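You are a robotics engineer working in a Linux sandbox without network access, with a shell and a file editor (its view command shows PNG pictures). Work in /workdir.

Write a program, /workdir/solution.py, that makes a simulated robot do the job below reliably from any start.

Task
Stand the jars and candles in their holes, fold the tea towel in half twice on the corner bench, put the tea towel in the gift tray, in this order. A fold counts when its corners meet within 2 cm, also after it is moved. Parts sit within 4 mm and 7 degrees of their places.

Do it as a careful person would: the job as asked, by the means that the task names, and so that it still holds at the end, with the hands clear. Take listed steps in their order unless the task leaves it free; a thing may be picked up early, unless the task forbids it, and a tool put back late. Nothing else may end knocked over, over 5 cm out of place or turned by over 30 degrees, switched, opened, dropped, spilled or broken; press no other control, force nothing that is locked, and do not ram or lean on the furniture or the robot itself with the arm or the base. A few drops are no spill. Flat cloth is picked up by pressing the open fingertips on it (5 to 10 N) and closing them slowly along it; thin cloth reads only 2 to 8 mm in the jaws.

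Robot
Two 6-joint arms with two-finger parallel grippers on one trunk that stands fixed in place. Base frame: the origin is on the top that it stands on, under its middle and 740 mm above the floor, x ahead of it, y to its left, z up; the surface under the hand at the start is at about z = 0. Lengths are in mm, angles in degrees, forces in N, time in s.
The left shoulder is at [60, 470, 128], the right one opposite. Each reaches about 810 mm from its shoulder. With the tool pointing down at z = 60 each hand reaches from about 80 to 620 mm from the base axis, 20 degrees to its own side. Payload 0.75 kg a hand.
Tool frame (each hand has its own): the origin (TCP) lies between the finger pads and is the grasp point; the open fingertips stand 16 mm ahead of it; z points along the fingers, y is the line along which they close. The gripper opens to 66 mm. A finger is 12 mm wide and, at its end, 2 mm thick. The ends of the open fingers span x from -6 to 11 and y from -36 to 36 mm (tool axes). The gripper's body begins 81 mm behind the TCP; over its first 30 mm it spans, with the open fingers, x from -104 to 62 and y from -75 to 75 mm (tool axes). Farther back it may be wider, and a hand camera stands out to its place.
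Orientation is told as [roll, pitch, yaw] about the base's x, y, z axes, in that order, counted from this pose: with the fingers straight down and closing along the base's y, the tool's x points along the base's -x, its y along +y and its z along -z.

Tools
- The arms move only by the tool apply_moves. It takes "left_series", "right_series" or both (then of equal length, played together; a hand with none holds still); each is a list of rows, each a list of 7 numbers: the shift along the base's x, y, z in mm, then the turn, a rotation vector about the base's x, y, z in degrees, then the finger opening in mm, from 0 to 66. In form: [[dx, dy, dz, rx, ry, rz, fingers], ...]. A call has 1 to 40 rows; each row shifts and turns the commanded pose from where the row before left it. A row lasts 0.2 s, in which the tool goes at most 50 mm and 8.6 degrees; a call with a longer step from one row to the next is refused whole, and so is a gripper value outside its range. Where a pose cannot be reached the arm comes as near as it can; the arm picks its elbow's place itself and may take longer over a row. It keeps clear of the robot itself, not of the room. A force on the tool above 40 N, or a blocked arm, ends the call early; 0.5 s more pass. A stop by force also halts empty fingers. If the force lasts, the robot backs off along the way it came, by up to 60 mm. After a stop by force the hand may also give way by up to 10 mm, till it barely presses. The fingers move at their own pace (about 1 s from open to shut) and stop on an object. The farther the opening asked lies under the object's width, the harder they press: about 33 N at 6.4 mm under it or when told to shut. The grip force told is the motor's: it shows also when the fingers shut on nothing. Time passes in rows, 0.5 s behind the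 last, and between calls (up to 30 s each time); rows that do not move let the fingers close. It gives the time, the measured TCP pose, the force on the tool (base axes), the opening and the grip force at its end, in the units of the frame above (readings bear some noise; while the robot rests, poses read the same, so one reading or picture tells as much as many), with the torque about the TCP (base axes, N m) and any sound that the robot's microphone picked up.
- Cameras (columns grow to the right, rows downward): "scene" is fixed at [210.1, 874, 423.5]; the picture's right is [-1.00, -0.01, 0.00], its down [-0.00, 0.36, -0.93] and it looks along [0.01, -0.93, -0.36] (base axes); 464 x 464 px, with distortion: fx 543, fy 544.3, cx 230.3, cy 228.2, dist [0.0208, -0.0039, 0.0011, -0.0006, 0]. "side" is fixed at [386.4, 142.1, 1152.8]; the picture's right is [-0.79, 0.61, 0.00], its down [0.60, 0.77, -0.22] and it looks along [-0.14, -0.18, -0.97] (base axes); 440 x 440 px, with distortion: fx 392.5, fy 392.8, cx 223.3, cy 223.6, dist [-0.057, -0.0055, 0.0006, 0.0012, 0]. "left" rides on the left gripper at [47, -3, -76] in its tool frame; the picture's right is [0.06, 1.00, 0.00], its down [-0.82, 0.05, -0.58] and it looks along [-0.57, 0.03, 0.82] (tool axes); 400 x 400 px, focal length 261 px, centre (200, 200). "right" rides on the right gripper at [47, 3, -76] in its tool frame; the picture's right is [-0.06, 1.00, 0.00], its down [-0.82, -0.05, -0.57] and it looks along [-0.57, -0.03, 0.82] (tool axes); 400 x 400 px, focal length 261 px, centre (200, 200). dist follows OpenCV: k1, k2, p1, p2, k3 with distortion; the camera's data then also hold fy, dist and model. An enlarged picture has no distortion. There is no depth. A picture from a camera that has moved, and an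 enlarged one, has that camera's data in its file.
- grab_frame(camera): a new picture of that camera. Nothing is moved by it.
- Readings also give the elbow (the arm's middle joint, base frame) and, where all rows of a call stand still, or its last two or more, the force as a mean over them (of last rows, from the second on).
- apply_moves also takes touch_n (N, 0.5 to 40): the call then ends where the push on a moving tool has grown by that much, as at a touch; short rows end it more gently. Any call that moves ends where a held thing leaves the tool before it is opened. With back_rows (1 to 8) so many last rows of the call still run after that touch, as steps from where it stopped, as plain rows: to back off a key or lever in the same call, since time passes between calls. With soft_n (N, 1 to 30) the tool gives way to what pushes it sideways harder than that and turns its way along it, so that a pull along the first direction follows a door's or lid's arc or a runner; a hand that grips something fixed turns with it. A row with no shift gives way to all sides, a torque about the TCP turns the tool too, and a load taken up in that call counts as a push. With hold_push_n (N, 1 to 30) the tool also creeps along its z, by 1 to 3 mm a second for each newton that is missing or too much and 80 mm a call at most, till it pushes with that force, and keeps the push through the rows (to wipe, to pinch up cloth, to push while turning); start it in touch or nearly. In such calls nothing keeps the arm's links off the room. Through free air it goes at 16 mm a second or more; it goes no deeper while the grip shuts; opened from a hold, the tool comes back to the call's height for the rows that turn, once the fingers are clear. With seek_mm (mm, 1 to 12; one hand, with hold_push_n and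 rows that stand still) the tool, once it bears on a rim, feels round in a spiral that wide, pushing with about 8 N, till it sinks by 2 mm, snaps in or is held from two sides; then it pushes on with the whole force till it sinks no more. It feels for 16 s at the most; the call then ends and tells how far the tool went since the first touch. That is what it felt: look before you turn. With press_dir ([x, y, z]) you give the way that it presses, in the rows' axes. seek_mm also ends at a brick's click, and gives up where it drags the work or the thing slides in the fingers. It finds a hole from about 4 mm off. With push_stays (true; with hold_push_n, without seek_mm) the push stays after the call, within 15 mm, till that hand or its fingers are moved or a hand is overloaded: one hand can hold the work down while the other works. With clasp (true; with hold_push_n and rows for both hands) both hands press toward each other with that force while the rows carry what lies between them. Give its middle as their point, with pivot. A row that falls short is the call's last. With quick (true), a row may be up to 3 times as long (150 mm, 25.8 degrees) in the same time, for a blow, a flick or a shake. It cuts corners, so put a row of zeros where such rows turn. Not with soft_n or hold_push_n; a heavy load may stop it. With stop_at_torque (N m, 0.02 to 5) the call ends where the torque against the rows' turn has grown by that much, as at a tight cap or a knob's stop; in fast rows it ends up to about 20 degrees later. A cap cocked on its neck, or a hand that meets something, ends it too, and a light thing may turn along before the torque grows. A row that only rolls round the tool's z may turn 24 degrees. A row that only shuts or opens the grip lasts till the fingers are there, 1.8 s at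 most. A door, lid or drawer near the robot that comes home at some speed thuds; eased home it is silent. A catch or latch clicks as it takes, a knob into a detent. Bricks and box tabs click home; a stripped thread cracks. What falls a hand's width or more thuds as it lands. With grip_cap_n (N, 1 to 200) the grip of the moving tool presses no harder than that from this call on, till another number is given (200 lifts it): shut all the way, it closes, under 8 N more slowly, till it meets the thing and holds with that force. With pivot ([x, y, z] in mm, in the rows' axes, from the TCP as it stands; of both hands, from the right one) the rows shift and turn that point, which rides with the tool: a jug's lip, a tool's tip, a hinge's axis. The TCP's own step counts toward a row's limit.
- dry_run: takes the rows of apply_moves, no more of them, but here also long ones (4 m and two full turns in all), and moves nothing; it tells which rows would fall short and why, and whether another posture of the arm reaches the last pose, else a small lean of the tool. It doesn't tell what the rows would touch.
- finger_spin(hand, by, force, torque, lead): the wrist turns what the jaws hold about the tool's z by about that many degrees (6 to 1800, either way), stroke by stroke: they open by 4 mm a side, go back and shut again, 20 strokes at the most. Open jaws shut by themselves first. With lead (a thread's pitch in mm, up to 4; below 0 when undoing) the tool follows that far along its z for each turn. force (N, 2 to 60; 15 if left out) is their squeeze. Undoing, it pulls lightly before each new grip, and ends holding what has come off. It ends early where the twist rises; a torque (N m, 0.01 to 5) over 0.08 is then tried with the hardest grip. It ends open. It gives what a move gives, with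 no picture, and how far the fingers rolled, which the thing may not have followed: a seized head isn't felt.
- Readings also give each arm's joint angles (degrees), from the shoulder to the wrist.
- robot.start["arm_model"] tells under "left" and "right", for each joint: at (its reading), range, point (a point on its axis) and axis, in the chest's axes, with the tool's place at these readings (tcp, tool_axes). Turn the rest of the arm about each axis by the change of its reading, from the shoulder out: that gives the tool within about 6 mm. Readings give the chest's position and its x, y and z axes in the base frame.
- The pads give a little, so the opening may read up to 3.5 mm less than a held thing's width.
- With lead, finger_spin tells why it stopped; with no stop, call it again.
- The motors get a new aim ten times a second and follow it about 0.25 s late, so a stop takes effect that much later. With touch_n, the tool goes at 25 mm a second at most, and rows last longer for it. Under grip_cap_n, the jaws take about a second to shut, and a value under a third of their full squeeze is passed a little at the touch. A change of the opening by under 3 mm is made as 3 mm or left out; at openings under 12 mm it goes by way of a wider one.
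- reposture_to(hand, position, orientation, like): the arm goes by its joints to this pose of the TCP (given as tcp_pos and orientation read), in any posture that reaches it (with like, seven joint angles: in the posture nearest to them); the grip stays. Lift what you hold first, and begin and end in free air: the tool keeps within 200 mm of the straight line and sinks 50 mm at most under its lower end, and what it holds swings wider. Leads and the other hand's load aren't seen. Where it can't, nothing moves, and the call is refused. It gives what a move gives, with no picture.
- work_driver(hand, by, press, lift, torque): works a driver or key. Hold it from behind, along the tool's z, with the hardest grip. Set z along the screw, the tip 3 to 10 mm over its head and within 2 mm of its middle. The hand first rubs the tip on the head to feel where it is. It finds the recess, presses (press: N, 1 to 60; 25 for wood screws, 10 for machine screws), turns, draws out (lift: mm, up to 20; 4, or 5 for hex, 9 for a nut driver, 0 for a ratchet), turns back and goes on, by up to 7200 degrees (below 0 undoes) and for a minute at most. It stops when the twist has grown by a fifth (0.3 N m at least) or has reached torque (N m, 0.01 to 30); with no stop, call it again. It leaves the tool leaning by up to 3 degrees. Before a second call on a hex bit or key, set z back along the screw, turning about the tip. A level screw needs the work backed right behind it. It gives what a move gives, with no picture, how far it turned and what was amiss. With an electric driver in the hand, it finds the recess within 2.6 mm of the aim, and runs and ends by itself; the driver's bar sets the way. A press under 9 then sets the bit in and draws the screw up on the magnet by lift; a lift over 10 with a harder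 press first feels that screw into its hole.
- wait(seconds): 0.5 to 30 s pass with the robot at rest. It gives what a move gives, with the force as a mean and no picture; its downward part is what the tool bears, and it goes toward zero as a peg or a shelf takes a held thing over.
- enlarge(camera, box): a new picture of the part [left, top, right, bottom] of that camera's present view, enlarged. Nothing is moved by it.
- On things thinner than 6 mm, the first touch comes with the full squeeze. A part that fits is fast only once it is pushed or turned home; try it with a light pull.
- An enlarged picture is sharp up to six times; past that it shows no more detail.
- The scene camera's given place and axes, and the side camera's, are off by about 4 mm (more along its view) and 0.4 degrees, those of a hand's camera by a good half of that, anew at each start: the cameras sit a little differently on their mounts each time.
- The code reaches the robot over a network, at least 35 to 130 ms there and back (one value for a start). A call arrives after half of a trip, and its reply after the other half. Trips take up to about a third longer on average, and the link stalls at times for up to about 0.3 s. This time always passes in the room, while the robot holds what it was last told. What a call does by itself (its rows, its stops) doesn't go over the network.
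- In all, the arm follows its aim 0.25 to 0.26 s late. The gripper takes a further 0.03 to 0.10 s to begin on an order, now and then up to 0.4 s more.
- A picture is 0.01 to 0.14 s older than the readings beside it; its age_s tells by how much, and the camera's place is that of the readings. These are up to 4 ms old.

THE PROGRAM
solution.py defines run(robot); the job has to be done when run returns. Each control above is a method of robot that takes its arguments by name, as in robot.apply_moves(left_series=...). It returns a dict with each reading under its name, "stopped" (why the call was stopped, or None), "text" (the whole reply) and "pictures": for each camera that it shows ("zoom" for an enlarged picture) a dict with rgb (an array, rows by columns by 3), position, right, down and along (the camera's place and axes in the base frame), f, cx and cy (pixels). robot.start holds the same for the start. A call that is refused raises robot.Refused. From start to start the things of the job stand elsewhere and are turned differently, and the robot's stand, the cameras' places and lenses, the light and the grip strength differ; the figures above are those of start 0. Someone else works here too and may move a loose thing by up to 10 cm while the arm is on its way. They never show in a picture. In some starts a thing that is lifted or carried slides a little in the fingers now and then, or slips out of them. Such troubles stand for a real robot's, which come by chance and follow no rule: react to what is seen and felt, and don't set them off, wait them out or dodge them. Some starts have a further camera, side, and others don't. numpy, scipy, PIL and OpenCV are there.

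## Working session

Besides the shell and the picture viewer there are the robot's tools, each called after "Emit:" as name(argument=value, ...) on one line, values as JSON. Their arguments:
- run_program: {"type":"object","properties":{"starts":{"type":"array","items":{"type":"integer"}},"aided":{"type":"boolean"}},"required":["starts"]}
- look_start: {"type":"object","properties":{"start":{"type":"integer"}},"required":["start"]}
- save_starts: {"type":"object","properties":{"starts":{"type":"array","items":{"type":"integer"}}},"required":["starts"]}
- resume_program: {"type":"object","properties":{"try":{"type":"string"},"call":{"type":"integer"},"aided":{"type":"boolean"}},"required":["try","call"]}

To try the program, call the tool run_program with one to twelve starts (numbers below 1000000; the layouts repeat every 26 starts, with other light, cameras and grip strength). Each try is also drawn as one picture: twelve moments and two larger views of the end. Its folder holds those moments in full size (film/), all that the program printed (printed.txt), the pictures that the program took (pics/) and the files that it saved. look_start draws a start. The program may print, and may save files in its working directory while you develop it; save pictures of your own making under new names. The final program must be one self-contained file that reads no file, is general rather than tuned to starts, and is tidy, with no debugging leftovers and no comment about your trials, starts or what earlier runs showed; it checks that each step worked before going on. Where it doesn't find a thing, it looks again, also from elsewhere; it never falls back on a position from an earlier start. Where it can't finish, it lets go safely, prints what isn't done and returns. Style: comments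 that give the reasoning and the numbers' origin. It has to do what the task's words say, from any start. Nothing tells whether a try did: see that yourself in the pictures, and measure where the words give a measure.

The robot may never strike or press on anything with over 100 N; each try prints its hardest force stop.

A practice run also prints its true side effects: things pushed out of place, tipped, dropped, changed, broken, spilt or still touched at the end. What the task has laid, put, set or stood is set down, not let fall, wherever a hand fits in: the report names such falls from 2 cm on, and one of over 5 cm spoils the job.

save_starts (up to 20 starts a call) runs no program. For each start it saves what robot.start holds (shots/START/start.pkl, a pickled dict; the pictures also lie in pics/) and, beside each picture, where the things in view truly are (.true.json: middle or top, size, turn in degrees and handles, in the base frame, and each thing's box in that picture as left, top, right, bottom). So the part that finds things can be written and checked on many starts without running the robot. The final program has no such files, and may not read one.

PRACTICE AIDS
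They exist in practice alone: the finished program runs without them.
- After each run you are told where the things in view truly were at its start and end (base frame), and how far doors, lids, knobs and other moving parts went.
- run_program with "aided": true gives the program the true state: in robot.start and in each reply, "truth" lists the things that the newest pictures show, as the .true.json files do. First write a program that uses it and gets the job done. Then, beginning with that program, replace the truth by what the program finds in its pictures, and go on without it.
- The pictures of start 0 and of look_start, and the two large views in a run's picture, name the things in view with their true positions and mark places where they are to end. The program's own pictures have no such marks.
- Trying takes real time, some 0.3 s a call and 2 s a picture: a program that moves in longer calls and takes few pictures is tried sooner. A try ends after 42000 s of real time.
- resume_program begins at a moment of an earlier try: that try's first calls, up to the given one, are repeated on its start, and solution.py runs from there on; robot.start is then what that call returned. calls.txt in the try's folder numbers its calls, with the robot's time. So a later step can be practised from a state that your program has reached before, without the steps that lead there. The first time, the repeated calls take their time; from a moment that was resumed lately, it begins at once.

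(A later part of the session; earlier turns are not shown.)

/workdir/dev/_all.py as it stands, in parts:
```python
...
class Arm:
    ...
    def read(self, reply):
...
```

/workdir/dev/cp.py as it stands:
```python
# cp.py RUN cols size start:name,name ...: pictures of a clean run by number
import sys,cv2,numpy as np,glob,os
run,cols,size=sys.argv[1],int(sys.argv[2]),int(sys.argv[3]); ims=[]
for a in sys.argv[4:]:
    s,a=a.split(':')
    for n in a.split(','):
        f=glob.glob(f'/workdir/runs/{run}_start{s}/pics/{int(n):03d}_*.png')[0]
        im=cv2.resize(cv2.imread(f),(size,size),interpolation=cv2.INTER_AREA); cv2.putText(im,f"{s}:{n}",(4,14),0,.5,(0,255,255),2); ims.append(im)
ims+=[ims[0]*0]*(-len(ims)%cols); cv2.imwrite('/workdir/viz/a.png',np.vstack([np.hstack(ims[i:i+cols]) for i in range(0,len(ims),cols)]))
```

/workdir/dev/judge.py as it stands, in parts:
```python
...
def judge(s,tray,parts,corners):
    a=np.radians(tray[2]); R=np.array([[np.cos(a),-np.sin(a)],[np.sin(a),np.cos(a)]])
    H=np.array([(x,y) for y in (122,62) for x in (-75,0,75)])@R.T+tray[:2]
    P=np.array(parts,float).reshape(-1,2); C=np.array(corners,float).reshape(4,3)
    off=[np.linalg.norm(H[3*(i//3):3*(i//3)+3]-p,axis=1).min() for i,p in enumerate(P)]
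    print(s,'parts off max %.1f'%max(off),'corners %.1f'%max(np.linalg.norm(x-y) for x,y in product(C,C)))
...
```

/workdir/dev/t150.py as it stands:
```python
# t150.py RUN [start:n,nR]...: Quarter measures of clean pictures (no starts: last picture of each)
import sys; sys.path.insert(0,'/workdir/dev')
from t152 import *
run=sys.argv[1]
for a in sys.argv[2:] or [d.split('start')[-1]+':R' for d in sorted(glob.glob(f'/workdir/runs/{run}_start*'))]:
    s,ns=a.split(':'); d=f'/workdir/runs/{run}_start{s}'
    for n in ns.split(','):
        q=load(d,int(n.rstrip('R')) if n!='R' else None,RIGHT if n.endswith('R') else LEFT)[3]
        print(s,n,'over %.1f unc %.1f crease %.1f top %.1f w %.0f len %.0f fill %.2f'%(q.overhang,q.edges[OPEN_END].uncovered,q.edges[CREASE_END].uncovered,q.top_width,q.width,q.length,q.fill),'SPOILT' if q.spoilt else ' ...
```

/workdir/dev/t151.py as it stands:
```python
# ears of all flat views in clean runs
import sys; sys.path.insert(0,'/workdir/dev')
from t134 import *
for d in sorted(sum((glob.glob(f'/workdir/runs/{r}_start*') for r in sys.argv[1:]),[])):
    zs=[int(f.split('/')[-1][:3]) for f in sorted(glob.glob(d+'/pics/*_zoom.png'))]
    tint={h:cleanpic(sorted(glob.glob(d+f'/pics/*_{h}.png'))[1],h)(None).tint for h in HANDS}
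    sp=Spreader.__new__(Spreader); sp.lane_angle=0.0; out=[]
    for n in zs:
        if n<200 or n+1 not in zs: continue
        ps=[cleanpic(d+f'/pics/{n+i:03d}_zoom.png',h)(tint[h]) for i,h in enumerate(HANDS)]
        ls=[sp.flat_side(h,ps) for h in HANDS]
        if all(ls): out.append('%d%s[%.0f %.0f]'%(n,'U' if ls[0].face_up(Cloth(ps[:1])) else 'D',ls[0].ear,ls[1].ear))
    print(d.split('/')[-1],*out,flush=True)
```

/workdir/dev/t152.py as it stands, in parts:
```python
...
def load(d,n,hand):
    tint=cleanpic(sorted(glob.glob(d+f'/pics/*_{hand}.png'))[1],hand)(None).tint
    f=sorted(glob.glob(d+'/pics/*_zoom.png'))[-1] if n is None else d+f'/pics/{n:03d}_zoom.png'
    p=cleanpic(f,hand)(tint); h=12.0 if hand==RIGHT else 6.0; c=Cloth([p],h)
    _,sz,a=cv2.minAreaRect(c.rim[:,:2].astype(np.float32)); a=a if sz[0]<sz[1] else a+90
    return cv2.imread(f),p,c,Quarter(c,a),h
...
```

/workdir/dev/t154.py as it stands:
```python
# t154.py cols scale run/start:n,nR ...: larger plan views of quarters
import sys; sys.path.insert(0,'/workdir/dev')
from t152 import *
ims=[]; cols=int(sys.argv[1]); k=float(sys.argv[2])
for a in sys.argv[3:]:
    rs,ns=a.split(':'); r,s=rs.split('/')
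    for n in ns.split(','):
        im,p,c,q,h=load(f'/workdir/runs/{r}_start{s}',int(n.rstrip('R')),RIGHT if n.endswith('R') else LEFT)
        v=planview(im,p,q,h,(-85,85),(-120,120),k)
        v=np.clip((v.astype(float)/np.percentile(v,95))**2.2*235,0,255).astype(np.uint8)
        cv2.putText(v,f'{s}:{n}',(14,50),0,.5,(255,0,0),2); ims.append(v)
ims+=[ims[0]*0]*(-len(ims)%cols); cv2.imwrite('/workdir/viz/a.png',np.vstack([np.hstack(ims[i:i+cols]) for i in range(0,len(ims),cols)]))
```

Emit:
run_program(starts=[164,165,167,168,169,170,171,172,175,176])

```text
start 164: the program ran to its end; ended at 789 s after 465 calls; force stops 0; side effects: none; picture: runs/171_start164/film.png
truly, at the start (base frame, mm): gift tray middle [347.0, -313.0, 12.0], turned -115.0 degrees; jam jar middle [333.0, 283.0, 33.0], turned 133.0 degrees; jam jar middle [399.0, 300.0, 33.0], turned 72.0 degrees; jam jar middle [453.0, 287.0, 33.0], turned -94.0 degrees; beeswax candle middle [323.0, 224.0, 41.0], turned 0.0 degrees; beeswax candle middle [390.0, 210.0, 41.0], turned -2.0 degrees; beeswax candle middle [473.0, 209.0, 41.0], turned 144.0 degrees; tea towel middle [447.0, -21.0, 21.0], its own corners [[468.0, 96.0, 1.0], [390.0, -26.0, 1.0], [424.0, -153.0, 1.0], [524.0, 47.0, 1.0]], 25% lying open; corner bench top [350.0, -72.0, 0.0], turned -90.0 degrees; gift tray top [295.0, -288.0, 6.0], turned -115.0 degrees; plywood goods board middle [378.0, 259.0, 5.0], turned -94.0 degrees; green t-shirt middle [429.0, 460.0, 35.0], its own corners (two of the hem, then the upper outer ends) [[331.0, 438.0, 2.0], [421.0, 425.0, 1.0], [500.0, 389.0, 1.0], [394.0, 558.0, 1.0]], the middle of its top edge [526.0, 499.0, 8.0], 22% lying open
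truly, at the end (base frame, mm): gift tray middle [343.0, -318.0, 12.0], turned -115.0 degrees; jam jar middle [422.0, -438.0, 33.0], turned 62.0 degrees; jam jar middle [453.0, -371.0, 33.0], turned -47.0 degrees; jam jar middle [486.0, -304.0, 33.0], turned 158.0 degrees; beeswax candle middle [368.0, -413.0, 41.0], turned -114.0 degrees; beeswax candle middle [432.0, -278.0, 41.0], turned -91.0 degrees; beeswax candle middle [400.0, -345.0, 41.0], turned 28.0 degrees; tea towel middle [294.0, -297.0, 10.0], its own corners [[191.0, -340.0, 7.0], [191.0, -344.0, 10.0], [187.0, -338.0, 11.0], [194.0, -346.0, 12.0]], 26% lying open; corner bench top [350.0, -72.0, 0.0], turned -90.0 degrees; gift tray top [292.0, -294.0, 6.0], turned -115.0 degrees; plywood goods board middle [378.0, 259.0, 5.0], turned -94.0 degrees; green t-shirt middle [429.0, 460.0, 35.0], its own corners (two of the hem, then the upper outer ends) [[331.0, 438.0, 2.0], [421.0, 425.0, 1.0], [500.0, 389.0, 1.0], [394.0, 558.0, 1.0]], the middle of its top edge [526.0, 499.0, 8.0], 22% lying open

start 165: the program ran to its end; ended at 2097 s after 1100 calls; force stops 0; side effects: none; picture: runs/171_start165/film.png
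truly, at the start (base frame, mm): gift tray middle [327.0, -303.0, 12.0], turned 157.0 degrees; jam jar middle [295.0, 295.0, 33.0], turned -171.0 degrees; jam jar middle [380.0, 270.0, 33.0], turned 83.0 degrees; jam jar middle [459.0, 285.0, 33.0], turned -93.0 degrees; beeswax candle middle [315.0, 240.0, 41.0], turned 51.0 degrees; beeswax candle middle [381.0, 221.0, 41.0], turned -93.0 degrees; beeswax candle middle [455.0, 217.0, 41.0], turned -93.0 degrees; tea towel middle [395.0, -53.0, 22.0], its own corners [[411.0, 55.0, 1.0], [348.0, -68.0, 1.0], [418.0, -161.0, 1.0], [480.0, 23.0, 1.0]], 23% lying open; corner bench top [350.0, -72.0, 0.0], turned -90.0 degrees; gift tray top [349.0, -250.0, 6.0], turned 157.0 degrees; plywood goods board middle [383.0, 257.0, 5.0], turned -93.0 degrees; green t-shirt middle [428.0, 460.0, 35.0], its own corners (two of the hem, then the upper outer ends) [[331.0, 439.0, 2.0], [421.0, 425.0, 1.0], [500.0, 389.0, 1.0], [394.0, 558.0, 1.0]], the middle of its top edge [526.0, 499.0, 8.0], 22% lying open
truly, at the end (base frame, mm): gift tray middle [328.0, -302.0, 12.0], turned 163.0 degrees; jam jar middle [364.0, -441.0, 33.0], turned 35.0 degrees; jam jar middle [221.0, -397.0, 33.0], turned 4.0 degrees; jam jar middle [293.0, -419.0, 33.0], turned 137.0 degrees; beeswax candle middle [310.0, -362.0, 41.0], turned -31.0 degrees; beeswax candle middle [239.0, -340.0, 41.0], turned -158.0 degrees; beeswax candle middle [382.0, -384.0, 41.0], turned -149.0 degrees; tea towel middle [340.0, -249.0, 10.0], its own corners [[402.0, -342.0, 7.0], [407.0, -340.0, 11.0], [397.0, -345.0, 11.0], [403.0, -338.0, 12.0]], 26% lying open; corner bench top [350.0, -72.0, 0.0], turned -90.0 degrees; gift tray top [345.0, -248.0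, 6.0], turned 163.0 degrees; plywood goods board middle [383.0, 257.0, 5.0], turned -93.0 degrees; green t-shirt middle [428.0, 460.0, 35.0], its own corners (two of the hem, then the upper outer ends) [[331.0, 439.0, 2.0], [421.0, 425.0, 1.0], [500.0, 389.0, 1.0], [394.0, 558.0, 1.0]], the middle of its top edge [526.0, 499.0, 8.0], 22% lying open

start 167: the program ran to its end; ended at 981 s after 547 calls; force stops 0; side effects: none; picture: runs/171_start167/film.png
truly, at the start (base frame, mm): gift tray middle [280.0, -196.0, 12.0], turned 94.0 degrees; jam jar middle [325.0, 343.0, 33.0], turned -112.0 degrees; jam jar middle [383.0, 365.0, 33.0], turned -84.0 degrees; jam jar middle [456.0, 373.0, 33.0], turned -84.0 degrees; beeswax candle middle [316.0, 289.0, 41.0], turned -84.0 degrees; beeswax candle middle [420.0, 282.0, 41.0], turned -140.0 degrees; beeswax candle middle [474.0, 321.0, 41.0], turned -114.0 degrees; tea towel middle [446.0, 48.0, 22.0], its own corners [[461.0, 158.0, 1.0], [396.0, 45.0, 1.0], [433.0, -62.0, 1.0], [525.0, 94.0, 2.0]], 21% lying open; corner bench top [350.0, 28.0, 0.0], turned -90.0 degrees; gift tray top [337.0, -193.0, 6.0], turned 94.0 degrees; plywood goods board middle [386.0, 333.0, 5.0], turned -84.0 degrees; green t-shirt middle [429.0, 560.0, 35.0], its own corners (two of the hem, then the upper outer ends) [[331.0, 538.0, 2.0], [421.0, 525.0, 1.0], [500.0, 489.0, 1.0], [394.0, 658.0, 1.0]], the middle of its top edge [526.0, 599.0, 8.0], 22% lying open
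truly, at the end (base frame, mm): gift tray middle [286.0, -200.0, 12.0], turned 98.0 degrees; jam jar middle [165.0, -217.0, 33.0], turned -150.0 degrees; jam jar middle [177.0, -292.0, 33.0], turned 118.0 degrees; jam jar middle [156.0, -143.0, 33.0], turned 178.0 degrees; beeswax candle middle [225.0, -209.0, 41.0], turned -163.0 degrees; beeswax candle middle [236.0, -284.0, 41.0], turned 94.0 degrees; beeswax candle middle [215.0, -135.0, 41.0], turned -166.0 degrees; tea towel middle [344.0, -183.0, 10.0], its own corners [[287.0, -275.0, 7.0], [289.0, -283.0, 10.0], [284.0, -278.0, 11.0], [297.0, -287.0, 9.0]], 27% lying open; corner bench top [350.0, 28.0, 0.0], turned -90.0 degrees; gift tray top [343.0, -192.0, 6.0], turned 98.0 degrees; plywood goods board middle [386.0, 333.0, 5.0], turned -84.0 degrees; green t-shirt middle [429.0, 560.0, 35.0], its own corners (two of the hem, then the upper outer ends) [[331.0, 538.0, 2.0], [421.0, 525.0, 1.0], [500.0, 489.0, 1.0], [394.0, 658.0, 1.0]], the middle of its top edge [526.0, 599.0, 8.0], 22% lying open

start 168: the program ran to its end; ended at 3894 s after 1862 calls; force stops 0; side effects: none; picture: runs/171_start168/film.png
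truly, at the start (base frame, mm): gift tray middle [368.0, -220.0, 12.0], turned 4.0 degrees; jam jar middle [199.0, 399.0, 33.0], turned -120.0 degrees; jam jar middle [280.0, 408.0, 33.0], turned -42.0 degrees; jam jar middle [363.0, 358.0, 33.0], turned -91.0 degrees; beeswax candle middle [222.0, 319.0, 41.0], turned -86.0 degrees; beeswax candle middle [265.0, 330.0, 41.0], turned 173.0 degrees; beeswax candle middle [333.0, 307.0, 41.0], turned 13.0 degrees; tea towel middle [311.0, 30.0, 23.0], its own corners [[326.0, 149.0, 2.0], [259.0, 16.0, 1.0], [331.0, -81.0, 25.0], [404.0, 91.0, 4.0]], 22% lying open; corner bench top [250.0, 28.0, 0.0], turned -90.0 degrees; gift tray top [371.0, -277.0, 6.0], turned 4.0 degrees; plywood goods board middle [294.0, 360.0, 5.0], turned -86.0 degrees; green t-shirt middle [328.0, 560.0, 35.0], its own corners (two of the hem, then the upper outer ends) [[231.0, 538.0, 2.0], [321.0, 525.0, 1.0], [400.0, 489.0, 1.0], [294.0, 658.0, 1.0]], the middle of its top edge [426.0, 599.0, 8.0], 22% lying open
truly, at the end (base frame, mm): gift tray middle [367.0, -221.0, 12.0], turned 4.0 degrees; jam jar middle [433.0, -94.0, 33.0], turned 64.0 degrees; jam jar middle [284.0, -105.0, 33.0], turned -136.0 degrees; jam jar middle [358.0, -100.0, 33.0], turned 34.0 degrees; beeswax candle middle [288.0, -165.0, 41.0], turned -171.0 degrees; beeswax candle middle [363.0, -160.0, 41.0], turned 76.0 degrees; beeswax candle middle [438.0, -154.0, 41.0], turned -92.0 degrees; tea towel middle [372.0, -281.0, 10.0], its own corners [[278.0, -215.0, 7.0], [275.0, -216.0, 11.0], [287.0, -212.0, 14.0], [277.0, -223.0, 14.0]], 25% lying open; corner bench top [250.0, 28.0, 0.0], turned -90.0 degrees; gift tray top [371.0, -278.0, 6.0], turned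 4.0 degrees; plywood goods board middle [293.0, 360.0, 5.0], turned -86.0 degrees; green t-shirt middle [328.0, 560.0, 35.0], its own corners (two of the hem, then the upper outer ends) [[231.0, 538.0, 2.0], [321.0, 525.0, 1.0], [400.0, 489.0, 1.0], [294.0, 658.0, 1.0]], the middle of its top edge [426.0, 599.0, 8.0], 22% lying open

start 169: the program ran to its end; ended at 941 s after 524 calls; force stops 0; side effects: none; picture: runs/171_start169/film.png
truly, at the start (base frame, mm): gift tray middle [319.0, -244.0, 12.0], turned -154.0 degrees; jam jar middle [245.0, 356.0, 33.0], turned -87.0 degrees; jam jar middle [319.0, 360.0, 33.0], turned -87.0 degrees; jam jar middle [393.0, 365.0, 33.0], turned -87.0 degrees; beeswax candle middle [283.0, 295.0, 41.0], turned -66.0 degrees; beeswax candle middle [323.0, 293.0, 41.0], turned -87.0 degrees; beeswax candle middle [417.0, 278.0, 41.0], turned 5.0 degrees; tea towel middle [395.0, -15.0, 25.0], its own corners [[420.0, 90.0, 2.0], [337.0, -25.0, 2.0], [377.0, -139.0, 11.0], [476.0, 23.0, 1.0]], 24% lying open; corner bench top [300.0, -22.0, 0.0], turned -90.0 degrees; gift tray top [293.0, -193.0, 6.0], turned -154.0 degrees; plywood goods board middle [321.0, 328.0, 5.0], turned -87.0 degrees; green t-shirt middle [378.0, 510.0, 35.0], its own corners (two of the hem, then the upper outer ends) [[281.0, 489.0, 2.0], [371.0, 475.0, 1.0], [450.0, 439.0, 1.0], [344.0, 608.0, 1.0]], the middle of its top edge [476.0, 549.0, 8.0], 22% lying open
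truly, at the end (base frame, mm): gift tray middle [320.0, -249.0, 12.0], turned -152.0 degrees; jam jar middle [443.0, -323.0, 33.0], turned 170.0 degrees; jam jar middle [311.0, -392.0, 33.0], turned -143.0 degrees; jam jar middle [377.0, -358.0, 33.0], turned 137.0 degrees; beeswax candle middle [349.0, -304.0, 41.0], turned 120.0 degrees; beeswax candle middle [283.0, -339.0, 41.0], turned 177.0 degrees; beeswax candle middle [415.0, -269.0, 41.0], turned -160.0 degrees; tea towel middle [293.0, -198.0, 10.0], its own corners [[184.0, -179.0, 7.0], [181.0, -181.0, 9.0], [180.0, -176.0, 10.0], [180.0, -191.0, 13.0]], 27% lying open; corner bench top [300.0, -22.0, 0.0], turned -90.0 degrees; gift tray top [293.0, -199.0, 6.0], turned -152.0 degrees; plywood goods board middle [321.0, 328.0, 5.0], turned -87.0 degrees; green t-shirt middle [378.0, 510.0, 35.0], its own corners (two of the hem, then the upper outer ends) [[281.0, 489.0, 2.0], [371.0, 475.0, 1.0], [450.0, 439.0, 1.0], [344.0, 608.0, 1.0]], the middle of its top edge [476.0, 549.0, 8.0], 22% lying open

start 170: the program ran to its end; ended at 933 s after 568 calls; force stops 0; side effects: none; picture: runs/171_start170/film.png
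truly, at the start (base frame, mm): gift tray middle [398.0, -185.0, 12.0], turned -91.0 degrees; jam jar middle [245.0, 411.0, 33.0], turned 108.0 degrees; jam jar middle [330.0, 394.0, 33.0], turned -90.0 degrees; jam jar middle [422.0, 404.0, 33.0], turned 89.0 degrees; beeswax candle middle [254.0, 342.0, 41.0], turned 132.0 degrees; beeswax candle middle [308.0, 346.0, 41.0], turned 11.0 degrees; beeswax candle middle [404.0, 326.0, 41.0], turned -90.0 degrees; tea towel middle [357.0, 10.0, 26.0], its own corners [[371.0, 125.0, 2.0], [305.0, -1.0, 1.0], [381.0, -108.0, 7.0], [449.0, 67.0, 6.0]], 21% lying open; corner bench top [300.0, 28.0, 0.0], turned -90.0 degrees; gift tray top [341.0, -184.0, 6.0], turned -91.0 degrees; plywood goods board middle [330.0, 362.0, 5.0], turned -90.0 degrees; green t-shirt middle [379.0, 560.0, 35.0], its own corners (two of the hem, then the upper outer ends) [[281.0, 538.0, 2.0], [371.0, 525.0, 1.0], [450.0, 489.0, 1.0], [344.0, 658.0, 1.0]], the middle of its top edge [476.0, 599.0, 8.0], 22% lying open
truly, at the end (base frame, mm): gift tray middle [390.0, -178.0, 12.0], turned -96.0 degrees; jam jar middle [503.0, -267.0, 33.0], turned 8.0 degrees; jam jar middle [512.0, -192.0, 33.0], turned 102.0 degrees; jam jar middle [520.0, -118.0, 33.0], turned -46.0 degrees; beeswax candle middle [452.0, -185.0, 41.0], turned 20.0 degrees; beeswax candle middle [443.0, -260.0, 41.0], turned -114.0 degrees; beeswax candle middle [461.0, -111.0, 41.0], turned 151.0 degrees; tea towel middle [334.0, -169.0, 10.0], its own corners [[258.0, -253.0, 7.0], [259.0, -254.0, 9.0], [257.0, -255.0, 11.0], [267.0, -260.0, 12.0]], 26% lying open; corner bench top [300.0, 28.0, 0.0], turned -90.0 degrees; gift tray top [334.0, -172.0, 6.0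], turned -96.0 degrees; plywood goods board middle [330.0, 362.0, 5.0], turned -90.0 degrees; green t-shirt middle [379.0, 560.0, 35.0], its own corners (two of the hem, then the upper outer ends) [[281.0, 538.0, 2.0], [371.0, 525.0, 1.0], [450.0, 489.0, 1.0], [344.0, 658.0, 1.0]], the middle of its top edge [476.0, 599.0, 8.0], 22% lying open

start 171: the program ran to its end; ended at 1103 s after 612 calls; force stops 0; side effects: none; picture: runs/171_start171/film.png
truly, at the start (base frame, mm): gift tray middle [385.0, -463.0, 12.0], turned -112.0 degrees; jam jar middle [306.0, 294.0, 33.0], turned -90.0 degrees; jam jar middle [388.0, 305.0, 33.0], turned 83.0 degrees; jam jar middle [420.0, 224.0, 33.0], turned 87.0 degrees; beeswax candle middle [482.0, 265.0, 41.0], turned -106.0 degrees; beeswax candle middle [368.0, 247.0, 41.0], turned 40.0 degrees; beeswax candle middle [466.0, 350.0, 35.0], turned -143.0 degrees; tea towel middle [417.0, -98.0, 22.0], its own corners [[440.0, 14.0, 2.0], [373.0, -111.0, 1.0], [432.0, -214.0, 1.0], [514.0, -32.0, 1.0]], 22% lying open; corner bench top [350.0, -72.0, 0.0], turned -90.0 degrees; gift tray top [332.0, -441.0, 6.0], turned -112.0 degrees; plywood goods board middle [380.0, 262.0, 5.0], turned -90.0 degrees; green t-shirt middle [429.0, 460.0, 35.0], its own corners (two of the hem, then the upper outer ends) [[331.0, 438.0, 2.0], [421.0, 425.0, 1.0], [500.0, 389.0, 1.0], [394.0, 558.0, 1.0]], the middle of its top edge [526.0, 499.0, 8.0], 22% lying open
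truly, at the end (base frame, mm): gift tray middle [383.0, -460.0, 12.0], turned -109.0 degrees; jam jar middle [522.0, -428.0, 33.0], turned 164.0 degrees; jam jar middle [474.0, -570.0, 33.0], turned 15.0 degrees; jam jar middle [498.0, -499.0, 33.0], turned -22.0 degrees; beeswax candle middle [442.0, -480.0, 41.0], turned 135.0 degrees; beeswax candle middle [417.0, -550.0, 41.0], turned -70.0 degrees; beeswax candle middle [466.0, -409.0, 41.0], turned 105.0 degrees; tea towel middle [331.0, -442.0, 10.0], its own corners [[239.0, -507.0, 7.0], [240.0, -511.0, 10.0], [239.0, -511.0, 11.0], [244.0, -517.0, 12.0]], 26% lying open; corner bench top [350.0, -72.0, 0.0], turned -90.0 degrees; gift tray top [329.0, -441.0, 6.0], turned -109.0 degrees; plywood goods board middle [380.0, 262.0, 5.0], turned -90.0 degrees; green t-shirt middle [429.0, 460.0, 35.0], its own corners (two of the hem, then the upper outer ends) [[331.0, 438.0, 2.0], [421.0, 425.0, 1.0], [500.0, 389.0, 1.0], [394.0, 558.0, 1.0]], the middle of its top edge [526.0, 499.0, 8.0], 22% lying open

start 172: the program ran to its end; ended at 1483 s after 786 calls; force stops 0; side effects: none; picture: runs/171_start172/film.png
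truly, at the start (base frame, mm): gift tray middle [321.0, -162.0, 12.0], turned -94.0 degrees; jam jar middle [277.0, 342.0, 33.0], turned 0.0 degrees; jam jar middle [330.0, 344.0, 33.0], turned -90.0 degrees; jam jar middle [419.0, 352.0, 33.0], turned 56.0 degrees; beeswax candle middle [288.0, 282.0, 41.0], turned -113.0 degrees; beeswax candle middle [347.0, 260.0, 41.0], turned 5.0 degrees; beeswax candle middle [461.0, 228.0, 35.0], turned 69.0 degrees; tea towel middle [380.0, -6.0, 30.0], its own corners [[411.0, 95.0, 2.0], [327.0, -15.0, 1.0], [387.0, -140.0, 25.0], [457.0, 54.0, 1.0]], 22% lying open; corner bench top [300.0, -22.0, 0.0], turned -90.0 degrees; gift tray top [264.0, -158.0, 6.0], turned -94.0 degrees; plywood goods board middle [330.0, 312.0, 5.0], turned -90.0 degrees; green t-shirt middle [379.0, 510.0, 35.0], its own corners (two of the hem, then the upper outer ends) [[281.0, 488.0, 2.0], [371.0, 475.0, 1.0], [450.0, 439.0, 1.0], [344.0, 608.0, 1.0]], the middle of its top edge [476.0, 549.0, 8.0], 22% lying open
truly, at the end (base frame, mm): gift tray middle [326.0, -158.0, 12.0], turned -97.0 degrees; jam jar middle [448.0, -172.0, 33.0], turned 172.0 degrees; jam jar middle [439.0, -247.0, 33.0], turned 96.0 degrees; jam jar middle [456.0, -98.0, 33.0], turned -70.0 degrees; beeswax candle middle [379.0, -240.0, 41.0], turned 135.0 degrees; beeswax candle middle [388.0, -165.0, 41.0], turned -103.0 degrees; beeswax candle middle [397.0, -91.0, 41.0], turned -47.0 degrees; tea towel middle [249.0, -152.0, 10.0], its own corners [[171.0, -228.0, 17.0], [185.0, -251.0, 9.0], [171.0, -233.0, 7.0], [170.0, -237.0, 8.0]], 27% lying open; corner bench top [300.0, -22.0, 0.0], turned -90.0 degrees; gift tray top [270.0, -152.0, 6.0],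 turned -97.0 degrees; plywood goods board middle [330.0, 312.0, 5.0], turned -90.0 degrees; green t-shirt middle [379.0, 510.0, 35.0], its own corners (two of the hem, then the upper outer ends) [[281.0, 488.0, 2.0], [371.0, 475.0, 1.0], [450.0, 439.0, 1.0], [344.0, 608.0, 1.0]], the middle of its top edge [476.0, 549.0, 8.0], 22% lying open

start 175: the program ran to its end; ended at 824 s after 486 calls; force stops 0; side effects: none; picture: runs/171_start175/film.png
truly, at the start (base frame, mm): gift tray middle [347.0, -229.0, 12.0], turned 180.0 degrees; jam jar middle [306.0, 294.0, 33.0], turned -90.0 degrees; jam jar middle [380.0, 294.0, 33.0], turned -90.0 degrees; jam jar middle [464.0, 311.0, 33.0], turned 8.0 degrees; beeswax candle middle [442.0, 234.0, 41.0], turned -165.0 degrees; beeswax candle middle [380.0, 226.0, 41.0], turned -90.0 degrees; beeswax candle middle [362.0, 172.0, 35.0], turned -15.0 degrees; tea towel middle [430.0, 12.0, 24.0], its own corners [[448.0, 119.0, 1.0], [377.0, -6.0, 1.0], [421.0, -116.0, 7.0], [485.0, 68.0, 2.0]], 21% lying open; corner bench top [350.0, -72.0, 0.0], turned -90.0 degrees; gift tray top [347.0, -172.0, 6.0], turned 180.0 degrees; plywood goods board middle [380.0, 262.0, 5.0], turned -90.0 degrees; green t-shirt middle [428.0, 460.0, 35.0], its own corners (two of the hem, then the upper outer ends) [[331.0, 439.0, 2.0], [421.0, 425.0, 1.0], [500.0, 389.0, 1.0], [394.0, 558.0, 1.0]], the middle of its top edge [526.0, 499.0, 8.0], 22% lying open
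truly, at the end (base frame, mm): gift tray middle [351.0, -234.0, 12.0], turned 179.0 degrees; jam jar middle [350.0, -356.0, 33.0], turned 154.0 degrees; jam jar middle [275.0, -356.0, 33.0], turned 136.0 degrees; jam jar middle [425.0, -358.0, 33.0], turned -132.0 degrees; beeswax candle middle [425.0, -298.0, 41.0], turned 121.0 degrees; beeswax candle middle [350.0, -297.0, 41.0], turned -117.0 degrees; beeswax candle middle [276.0, -296.0, 41.0], turned -70.0 degrees; tea towel middle [345.0, -181.0, 10.0], its own corners [[432.0, -249.0, 7.0], [435.0, -250.0, 9.0], [437.0, -249.0, 10.0], [438.0, -243.0, 12.0]], 26% lying open; corner bench top [350.0, -72.0, 0.0], turned -90.0 degrees; gift tray top [352.0, -177.0, 6.0], turned 179.0 degrees; plywood goods board middle [380.0, 262.0, 5.0], turned -90.0 degrees; green t-shirt middle [428.0, 460.0, 35.0], its own corners (two of the hem, then the upper outer ends) [[331.0, 439.0, 2.0], [421.0, 425.0, 1.0], [500.0, 389.0, 1.0], [394.0, 558.0, 1.0]], the middle of its top edge [526.0, 499.0, 8.0], 22% lying open

start 176: the program ran to its end; ended at 838 s after 474 calls; force stops 0; side effects: none; picture: runs/171_start176/film.png
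truly, at the start (base frame, mm): gift tray middle [388.0, -351.0, 12.0], turned 86.0 degrees; jam jar middle [289.0, 297.0, 33.0], turned -23.0 degrees; jam jar middle [366.0, 295.0, 33.0], turned -124.0 degrees; jam jar middle [460.0, 261.0, 33.0], turned 20.0 degrees; beeswax candle middle [330.0, 232.0, 41.0], turned 167.0 degrees; beeswax candle middle [368.0, 211.0, 41.0], turned -97.0 degrees; beeswax candle middle [419.0, 216.0, 41.0], turned 87.0 degrees; tea towel middle [381.0, -17.0, 23.0], its own corners [[401.0, 87.0, 2.0], [331.0, -36.0, 1.0], [391.0, -148.0, 1.0], [469.0, 39.0, 1.0]], 23% lying open; corner bench top [350.0, -72.0, 0.0], turned -90.0 degrees; gift tray top [445.0, -355.0, 6.0], turned 86.0 degrees; plywood goods board middle [372.0, 247.0, 5.0], turned -97.0 degrees; green t-shirt middle [429.0, 460.0, 35.0], its own corners (two of the hem, then the upper outer ends) [[331.0, 438.0, 2.0], [421.0, 425.0, 1.0], [500.0, 389.0, 1.0], [394.0, 558.0, 1.0]], the middle of its top edge [526.0, 499.0, 8.0], 22% lying open
truly, at the end (base frame, mm): gift tray middle [395.0, -357.0, 12.0], turned 87.0 degrees; jam jar middle [273.0, -350.0, 33.0], turned -95.0 degrees; jam jar middle [270.0, -425.0, 33.0], turned 113.0 degrees; jam jar middle [278.0, -276.0, 33.0], turned -74.0 degrees; beeswax candle middle [330.0, -429.0, 41.0], turned 53.0 degrees; beeswax candle middle [333.0, -353.0, 41.0], turned 148.0 degrees; beeswax candle middle [338.0, -279.0, 41.0], turned -45.0 degrees; tea towel middle [452.0, -362.0, 10.0], its own corners [[383.0, -450.0, 7.0], [384.0, -454.0, 9.0], [383.0, -452.0, 10.0], [392.0, -458.0, 10.0]], 27% lying open; corner bench top [350.0, -72.0, 0.0], turned -90.0 degrees; gift tray top [452.0, -359.0, 6.0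], turned 87.0 degrees; plywood goods board middle [372.0, 247.0, 5.0], turned -97.0 degrees; green t-shirt middle [429.0, 460.0, 35.0], its own corners (two of the hem, then the upper outer ends) [[331.0, 438.0, 2.0], [421.0, 425.0, 1.0], [500.0, 389.0, 1.0], [394.0, 558.0, 1.0]], the middle of its top edge [526.0, 499.0, 8.0], 22% lying open
```

```bash
cd /workdir; cat > dev/j171.py <<'E'
from judge import judge
judge(164,(343,-318,-115),(422,-438,453,-371,486,-304,368,-413,432,-278,400,-345),(191,-340,7,191,-344,10,187,-338,11,194,-346,12))
judge(165,(328,-302,163),(364,-441,221,-397,293,-419,310,-362,239,-340,382,-384),(402,-342,7,407,-340,11,397,-345,11,403,-338,12))
judge(167,(286,-200,98),(165,-217,177,-292,156,-143,225,-209,236,-284,215,-135),(287,-275,7,289,-283,10,284,-278,11,297,-287,9))
judge(168,(367,-221,4),(433,-94,284,-105,358,-100,288,-165,363,-160,438,-154),(278,-215,7,275,-216,11,287,-212,14,277,-223,14))
judge(169,(320,-249,-152),(443,-323,311,-392,377,-358,349,-304,283,-339,415,-269),(184,-179,7,181,-181,9,180,-176,10,180,-191,13))
judge(170,(390,-178,-96),(503,-267,512,-192,520,-118,452,-185,443,-260,461,-111),(258,-253,7,259,-254,9,257,-255,11,267,-260,12))
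judge(171,(383,-460,-109),(522,-428,474,-570,498,-499,442,-480,417,-550,466,-409),(239,-507,7,240,-511,10,239,-511,11,244,-517,12))
judge(172,(326,-158,-97),(448,-172,439,-247,456,-98,379,-240,388,-165,397,-91),(171,-228,17,185,-251,9,171,-233,7,170,-237,8))
judge(175,(351,-234,179),(350,-356,275,-356,425,-358,425,-298,350,-297,276,-296),(432,-249,7,435,-250,9,437,-249,10,438,-243,12))
judge(176,(395,-357,87),(273,-350,270,-425,278,-276,330,-429,333,-353,338,-279),(383,-450,7,384,-454,9,383,-452,10,392,-458,10))
E
python3 dev/j171.py; cat runs/171_start*/printed.txt; python3 dev/t150.py 171; python3 dev/t152.py 171; for s in 172 165 168; do echo; echo $s; ls runs/171_start$s/pics/*_zoom.png | xargs -n1 basename | sed 's/_zoom.png//' | sort -n | tr '\n' ' '; done
```

```text
164 parts off max 2.5 corners 10.7
165 parts off max 1.1 corners 11.2
167 parts off max 1.6 corners 15.9
168 parts off max 0.9 corners 14.9
169 parts off max 1.6 corners 15.3
170 parts off max 2.0 corners 12.4
171 parts off max 1.1 corners 12.2
172 parts off max 1.3 corners 28.1
175 parts off max 1.7 corners 9.8
176 parts off max 1.0 corners 12.4
164 R over 3.0 unc 6.9 crease 10.4 top 130.6 w 143 len 201 fill 0.92 
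165 R over 101.0 unc 117.4 crease -15.6 top 129.6 w 299 len 304 fill 0.76 SPOILT
167 R over 4.0 unc 7.4 crease -13.1 top 129.1 w 143 len 206 fill 0.91 
168 R over 1.0 unc 3.4 crease 2.9 top 135.6 w 143 len 209 fill 0.93 
169 R over 2.5 unc 4.9 crease 0.4 top 129.1 w 143 len 205 fill 0.92 
170 R over 3.5 unc 6.9 crease 1.9 top 127.6 w 138 len 199 fill 0.93 
171 R over 3.5 unc 6.9 crease 1.9 top 133.1 w 144 len 208 fill 0.93 
172 R over 4.5 unc 12.4 crease 1.4 top 126.1 w 143 len 213 fill 0.92 
175 R over 4.0 unc 2.9 crease 2.4 top 130.1 w 138 len 203 fill 0.93 
176 R over 4.0 unc 7.4 crease 0.4 top 129.6 w 138 len 204 fill 0.94 

172
019 026 029 057 058 372 373 384 385 401 402 417 418 429 430 453 454 469 470 484 485 501 505 506 521 522 535 536 547 548 565 566 576 577 592 593 611 612 627 628 642 643 656 657 671 672 684 685 700 709 742 750 783 793 803 813 824 848 
165
014 018 021 024 027 029 050 051 462 463 474 475 497 498 511 512 528 537 570 580 589 623 633 644 645 660 661 672 673 684 685 700 701 715 716 731 732 742 743 758 759 771 772 788 796 810 842 851 883 894 904 905 920 921 932 933 947 948 964 965 979 980 994 995 1010 1011 1032 1033 1045 1046 1061 1069 1102 1110 1143 1153 1166 
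168
007 015 020 022 025 027 030 052 053 369 370 381 382 394 395 410 411 426 427 450 451 464 465 481 490 498 532 542 575 586 596 597 613 614 624 625 629 630 648 649 665 666 681 682 698 699 709 710 721 722 736 737 748 749 764 765 780 781 797 798 814 815 829 830 852 853 864 865 878 879 895 903 916 949 957 987 995 1026 1047 1076 1106 1110 1111 1121 1122 1134 1135 1151 1152 1162 1163 1173 1174 1191 1192 1206 1207 1218 1219 1234 1235 1249 1250 1264 1265 1280 1281 1292 1293 1308 1316 1329 1362 1372 1382 1392 1402 1413 1423 1431 1435 1436 1446 1447 1457 1458 1475 1476 1490 1491 1505 1506 1530 1531 1541 1542 1552 1553 1567 1568 1582 1583 1623 1624 1634 1635 1649 1650 1662 1663 1677 1678 1692 1693 1707 1708 1722 1723 1745 1746 1756 1757 1771 1772 1791 1792 1802 1803 1816 1817 1832 1840 1872 1882 1890 1898 1932 1943 
```

View /workdir/viz/a.png

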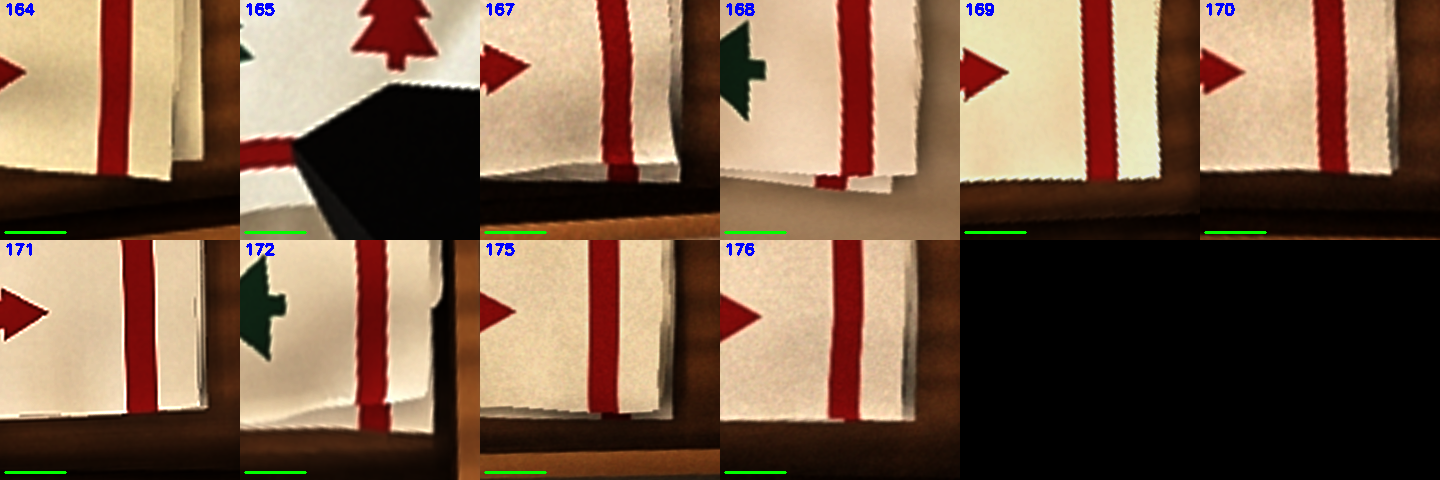

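```bash
cd /workdir; python3 - <<'E'
s=open('dev/t152.py').read()
s=s.replace("f=sorted(glob.glob(d+'/pics/*_zoom.png'))[-1]","f=sorted(glob.glob(d+'/pics/*_zoom.png'),key=lambda f:(len(f),f))[-1]")
open('dev/t152.py','w').write(s)
s=open('dev/t151.py').read()
s=s.replace("zs=[int(f.split('/')[-1][:3]) for f in sorted(glob.glob(d+'/pics/*_zoom.png'))]","zs=sorted(int(f.split('/')[-1][:-9]) for f in glob.glob(d+'/pics/*_zoom.png'))")
open('dev/t151.py','w').write(s)
E
python3 dev/t150.py 171 165:589,623R,633R,842,851,883R,894R,1166R 168:542,575R,586R,949,957,987,995,1026,1047,1076,1106,1362,1423,1431,1898,1932R,1943R 172:742,750,783R,793R,803R,813R,824R,848R; python3 dev/t154.py 8 1.15 171/165:589,623R,633R,851,883R,894R,1143R,1166R 171/168:542,586R,957,1106,1362,1423,1431,1943R 171/172:742,750,783R,793R,803R,813R,824R,848R
```

```text
165 589 over 7.5 unc 10.9 crease 2.4 top 133.6 w 148 len 208 fill 0.94 
165 623R over 0.5 unc 10.9 crease 12.4 top 112.1 w 138 len 208 fill 0.91 SPOILT
165 633R over 1.0 unc 5.9 crease 12.4 top 117.1 w 139 len 205 fill 0.92 SPOILT
165 842 over 6.5 unc 5.9 crease -0.1 top 138.1 w 146 len 202 fill 0.93 
165 851 over 3.5 unc 5.9 crease 2.4 top 138.6 w 146 len 205 fill 0.95 
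165 883R over 5.0 unc 9.9 crease 7.4 top 113.1 w 125 len 206 fill 0.92 SPOILT
165 894R over 5.0 unc 3.9 crease 1.4 top 118.1 w 125 len 200 fill 0.93 SPOILT
165 1166R over 6.0 unc 6.9 crease 12.4 top 131.6 w 142 len 203 fill 0.92 
168 542 over 3.5 unc 1.9 crease 2.4 top 141.6 w 145 len 214 fill 0.94 SPOILT
168 575R over 17.0 unc 2.4 crease 13.9 top 150.1 w 154 len 230 fill 0.82 SPOILT
168 586R over 15.5 unc 2.9 crease 7.4 top 150.6 w 155 len 225 fill 0.83 SPOILT
168 949 over 0.5 unc 2.9 crease 0.4 top 136.6 w 146 len 212 fill 0.94 
168 957 over 3.0 unc 3.9 crease 2.4 top 138.1 w 146 len 216 fill 0.93 
168 987 over 4.5 unc 3.9 crease 3.9 top 138.1 w 145 len 211 fill 0.95 
168 995 over 2.0 unc 3.9 crease 3.4 top 136.6 w 145 len 212 fill 0.94 
168 1026 over 3.0 unc 6.4 crease 3.4 top 137.6 w 146 len 204 fill 0.92 
168 1047 over 2.0 unc 6.9 crease 3.4 top 137.1 w 147 len 204 fill 0.94 
168 1076 over 3.0 unc 7.4 crease 2.9 top 137.6 w 146 len 204 fill 0.93 
168 1106 over 1.5 unc 6.9 crease 4.4 top 137.1 w 146 len 203 fill 0.92 
168 1362 over 25.0 unc -3.6 crease 39.9 top 141.1 w 138 len 210 fill 0.90 SPOILT
168 1423 over 0.0 unc 43.4 crease 45.4 top 82.1 w 145 len 205 fill 0.88 SPOILT
168 1431 over 0.0 unc 60.9 crease 50.4 top 87.1 w 152 len 204 fill 0.84 SPOILT
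168 1898 over 4.5 unc 3.4 crease 3.4 top 137.6 w 146 len 212 fill 0.94 
168 1932R over 4.0 unc 6.4 crease 2.9 top 129.1 w 143 len 207 fill 0.90 
168 1943R over 3.0 unc 2.9 crease 2.4 top 126.6 w 142 len 205 fill 0.90 
172 742 over 1.5 unc 8.9 crease 3.9 top 132.6 w 145 len 205 fill 0.96 
172 750 over 4.0 unc 7.9 crease 2.4 top 133.6 w 144 len 208 fill 0.96 
172 783R over 3.5 unc 35.9 crease 12.9 top 119.6 w 158 len 220 fill 0.88 SPOILT
172 793R over 4.0 unc 29.9 crease 10.9 top 125.1 w 157 len 217 fill 0.87 SPOILT
172 803R over 6.0 unc 14.9 crease 4.9 top 129.1 w 146 len 213 fill 0.92 SPOILT
172 813R over 4.0 unc 11.4 crease 3.4 top 128.6 w 145 len 213 fill 0.92 
172 824R over 3.0 unc 9.4 crease 2.9 top 130.6 w 145 len 212 fill 0.93 
172 848R over 4.5 unc 12.4 crease 1.4 top 126.1 w 143 len 213 fill 0.92 
```

View /workdir/viz/a.png

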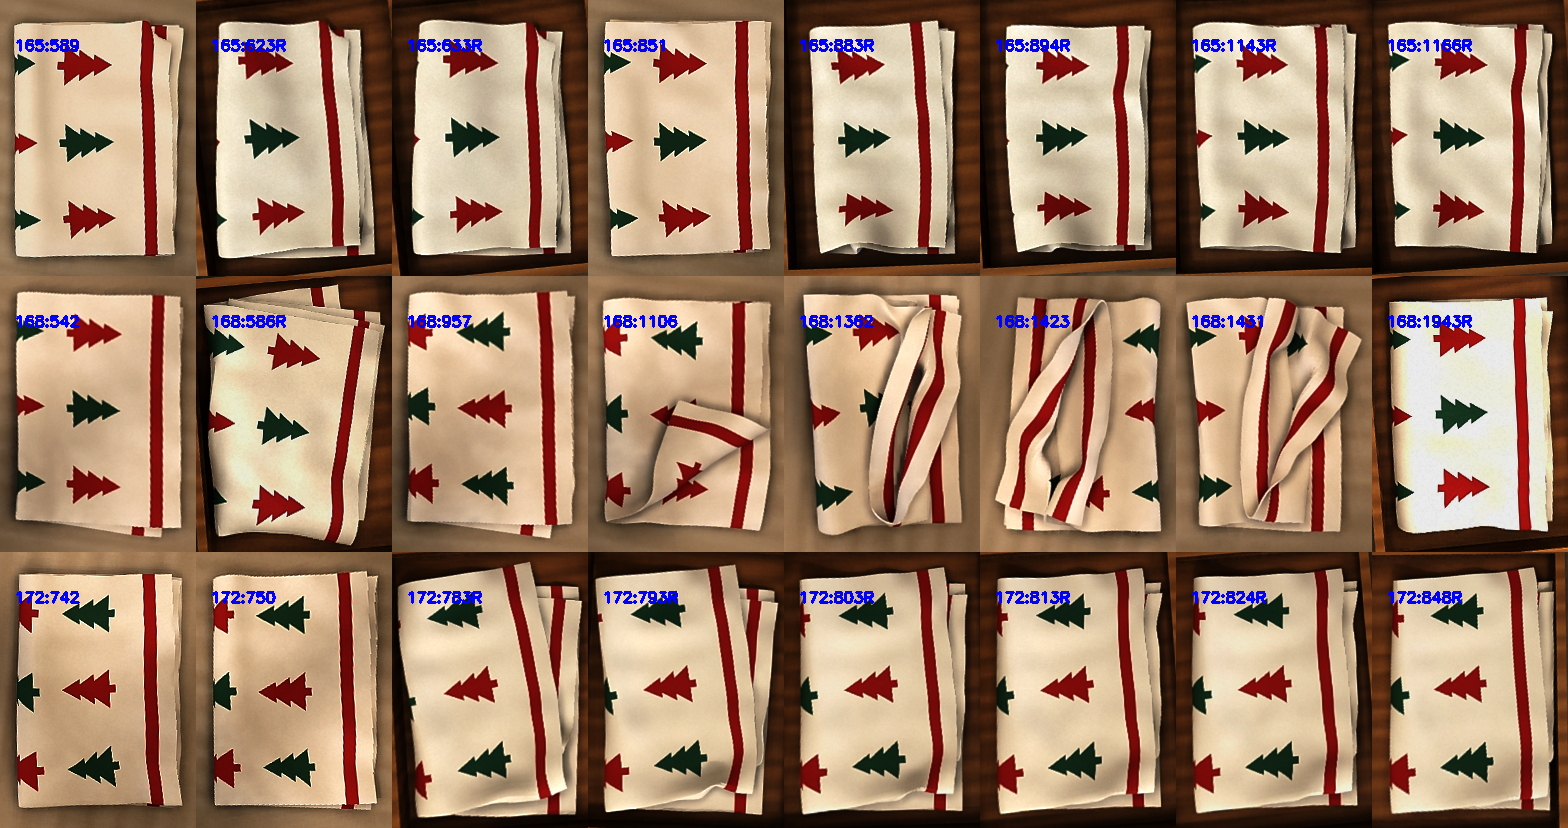

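```bash
cd /workdir; python3 dev/t155.py 171; python3 dev/t151.py 171; python3 dev/cp.py 171 5 320 172:429,453,484,501,505,656,671,684,700,709; cp viz/a.png viz/b.png; python3 dev/t154.py 4 2 171/172:750,783R,824R,848R
```

```text
171_start164 |  503 over  3.0 unc   7.9 cr   9.9 len 200 bare  5.5 under  2.5 pitch 65.1 al -121 |  515 over  3.0 unc   6.9 cr  10.4 len 201 bare  3.0 under  2.5 pitch 65.3 al -121
171_start165 | 1153 over  4.5 unc   5.9 cr  11.4 len 201 bare  5.5 under  5.5 pitch 63.1 al  -25 | 1166 over  6.0 unc   6.9 cr  12.4 len 203 bare  3.5 under  5.5 pitch 63.7 al  -21
171_start167 |  579 over  4.5 unc   6.4 cr   0.4 len 207 bare  3.0 under 11.5 pitch 63.8 al  -84 |  600 over  4.0 unc   7.4 cr -13.1 len 206 bare  4.0 under 10.5 pitch 64.2 al  -78
171_start168 | 1932 over  4.0 unc   6.4 cr   2.9 len 207 bare  5.0 under  9.0 pitch 64.9 al  177 | 1943 over  3.0 unc   2.9 cr   2.4 len 205 bare  4.5 under  9.5 pitch 64.6 al  178
171_start169 |  565 over  3.0 unc   6.9 cr   0.9 len 206 bare  1.0 under  7.5 pitch 65.2 al -150 |  576 over  2.5 unc   4.9 cr   0.4 len 205 bare  1.5 under  8.0 pitch 65.3 al -149
171_start170 |  611 over  4.5 unc   6.9 cr   3.9 len 201 bare  5.5 under  5.0 pitch 63.6 al  -86 |  623 over  3.5 unc   6.9 cr   1.9 len 199 bare  5.5 under  5.5 pitch 63.3 al  -91
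171_start171 |  656 over  4.0 unc   6.4 cr   1.9 len 212 bare  3.0 under  4.5 pitch 66.6 al -115 |  668 over  3.5 unc   6.9 cr   1.9 len 208 bare  1.0 under  3.5 pitch 66.2 al -110
171_start172 |  824 over  3.0 unc   9.4 cr   2.9 len 212 bare  4.0 under 10.0 pitch 65.4 al  -93 |  848 over  4.5 unc  12.4 cr   1.4 len 213 bare  2.0 under 12.5 pitch 65.6 al  -94
171_start175 |  527 over  3.5 unc   0.4 cr   3.4 len 203 bare  7.0 under  6.5 pitch 64.5 al   -4 |  539 over  4.0 unc   2.9 cr   2.4 len 203 bare  6.0 under  6.5 pitch 64.3 al   -5
171_start176 |  512 over  5.0 unc   7.4 cr   1.9 len 204 bare  7.5 under  6.0 pitch 64.8 al  -93 |  524 over  4.0 unc   7.4 cr   0.4 len 204 bare  4.0 under  5.5 pitch 65.0 al  -91
171_start164 377U[7 -0] 391U[4 -1]
171_start165 497U[13 1] 511U[13 0] 715U[1 1] 731D[-0 12] 742D[-0 -0] 758U[3 4] 771U[3 1] 1010D[4 3] 1032U[2 1] 1045U[2 -5]
171_start167 386U[6 1] 402D[-0 11] 415D[1 1] 431U[2 2] 445U[1 3]
171_start168 410U[7 4] 450U[3 3] 464U[1 4] 852U[-1 2] 878U[-3 2] 1249U[5 8] 1280U[2 6] 1292U[1 1] 1745U[20 2] 1791U[20 2] 1802U[5 2] 1816U[4 -3]
171_start169 365U[9 -2] 381D[-1 20] 393D[-1 2] 418D[-0 4] 429D[1 5] 445U[2 1]
171_start170 460U[6 -1] 473U[2 -2] 487U[3 -2] 500U[2 -4]
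171_start171 409D[0 13] 421D[0 2] 438U[2 5] 451U[1 -2] 485D[-0 5] 501U[1 4] 515U[1 0]
171_start172 401U[6 1] 417D[1 14] 429D[1 6] 453D[3 4] 469U[3 3] 484U[1 4] 627U[2 2] 642D[3 6] 656D[3 2] 671U[1 4] 684U[-0 4]
171_start175 363U[7 1] 382D[1 2] 398U[3 3] 411U[2 -2]
171_start176 351U[4 2] 368D[0 16] 381D[1 4] 397U[2 5] 411U[5 1]
```

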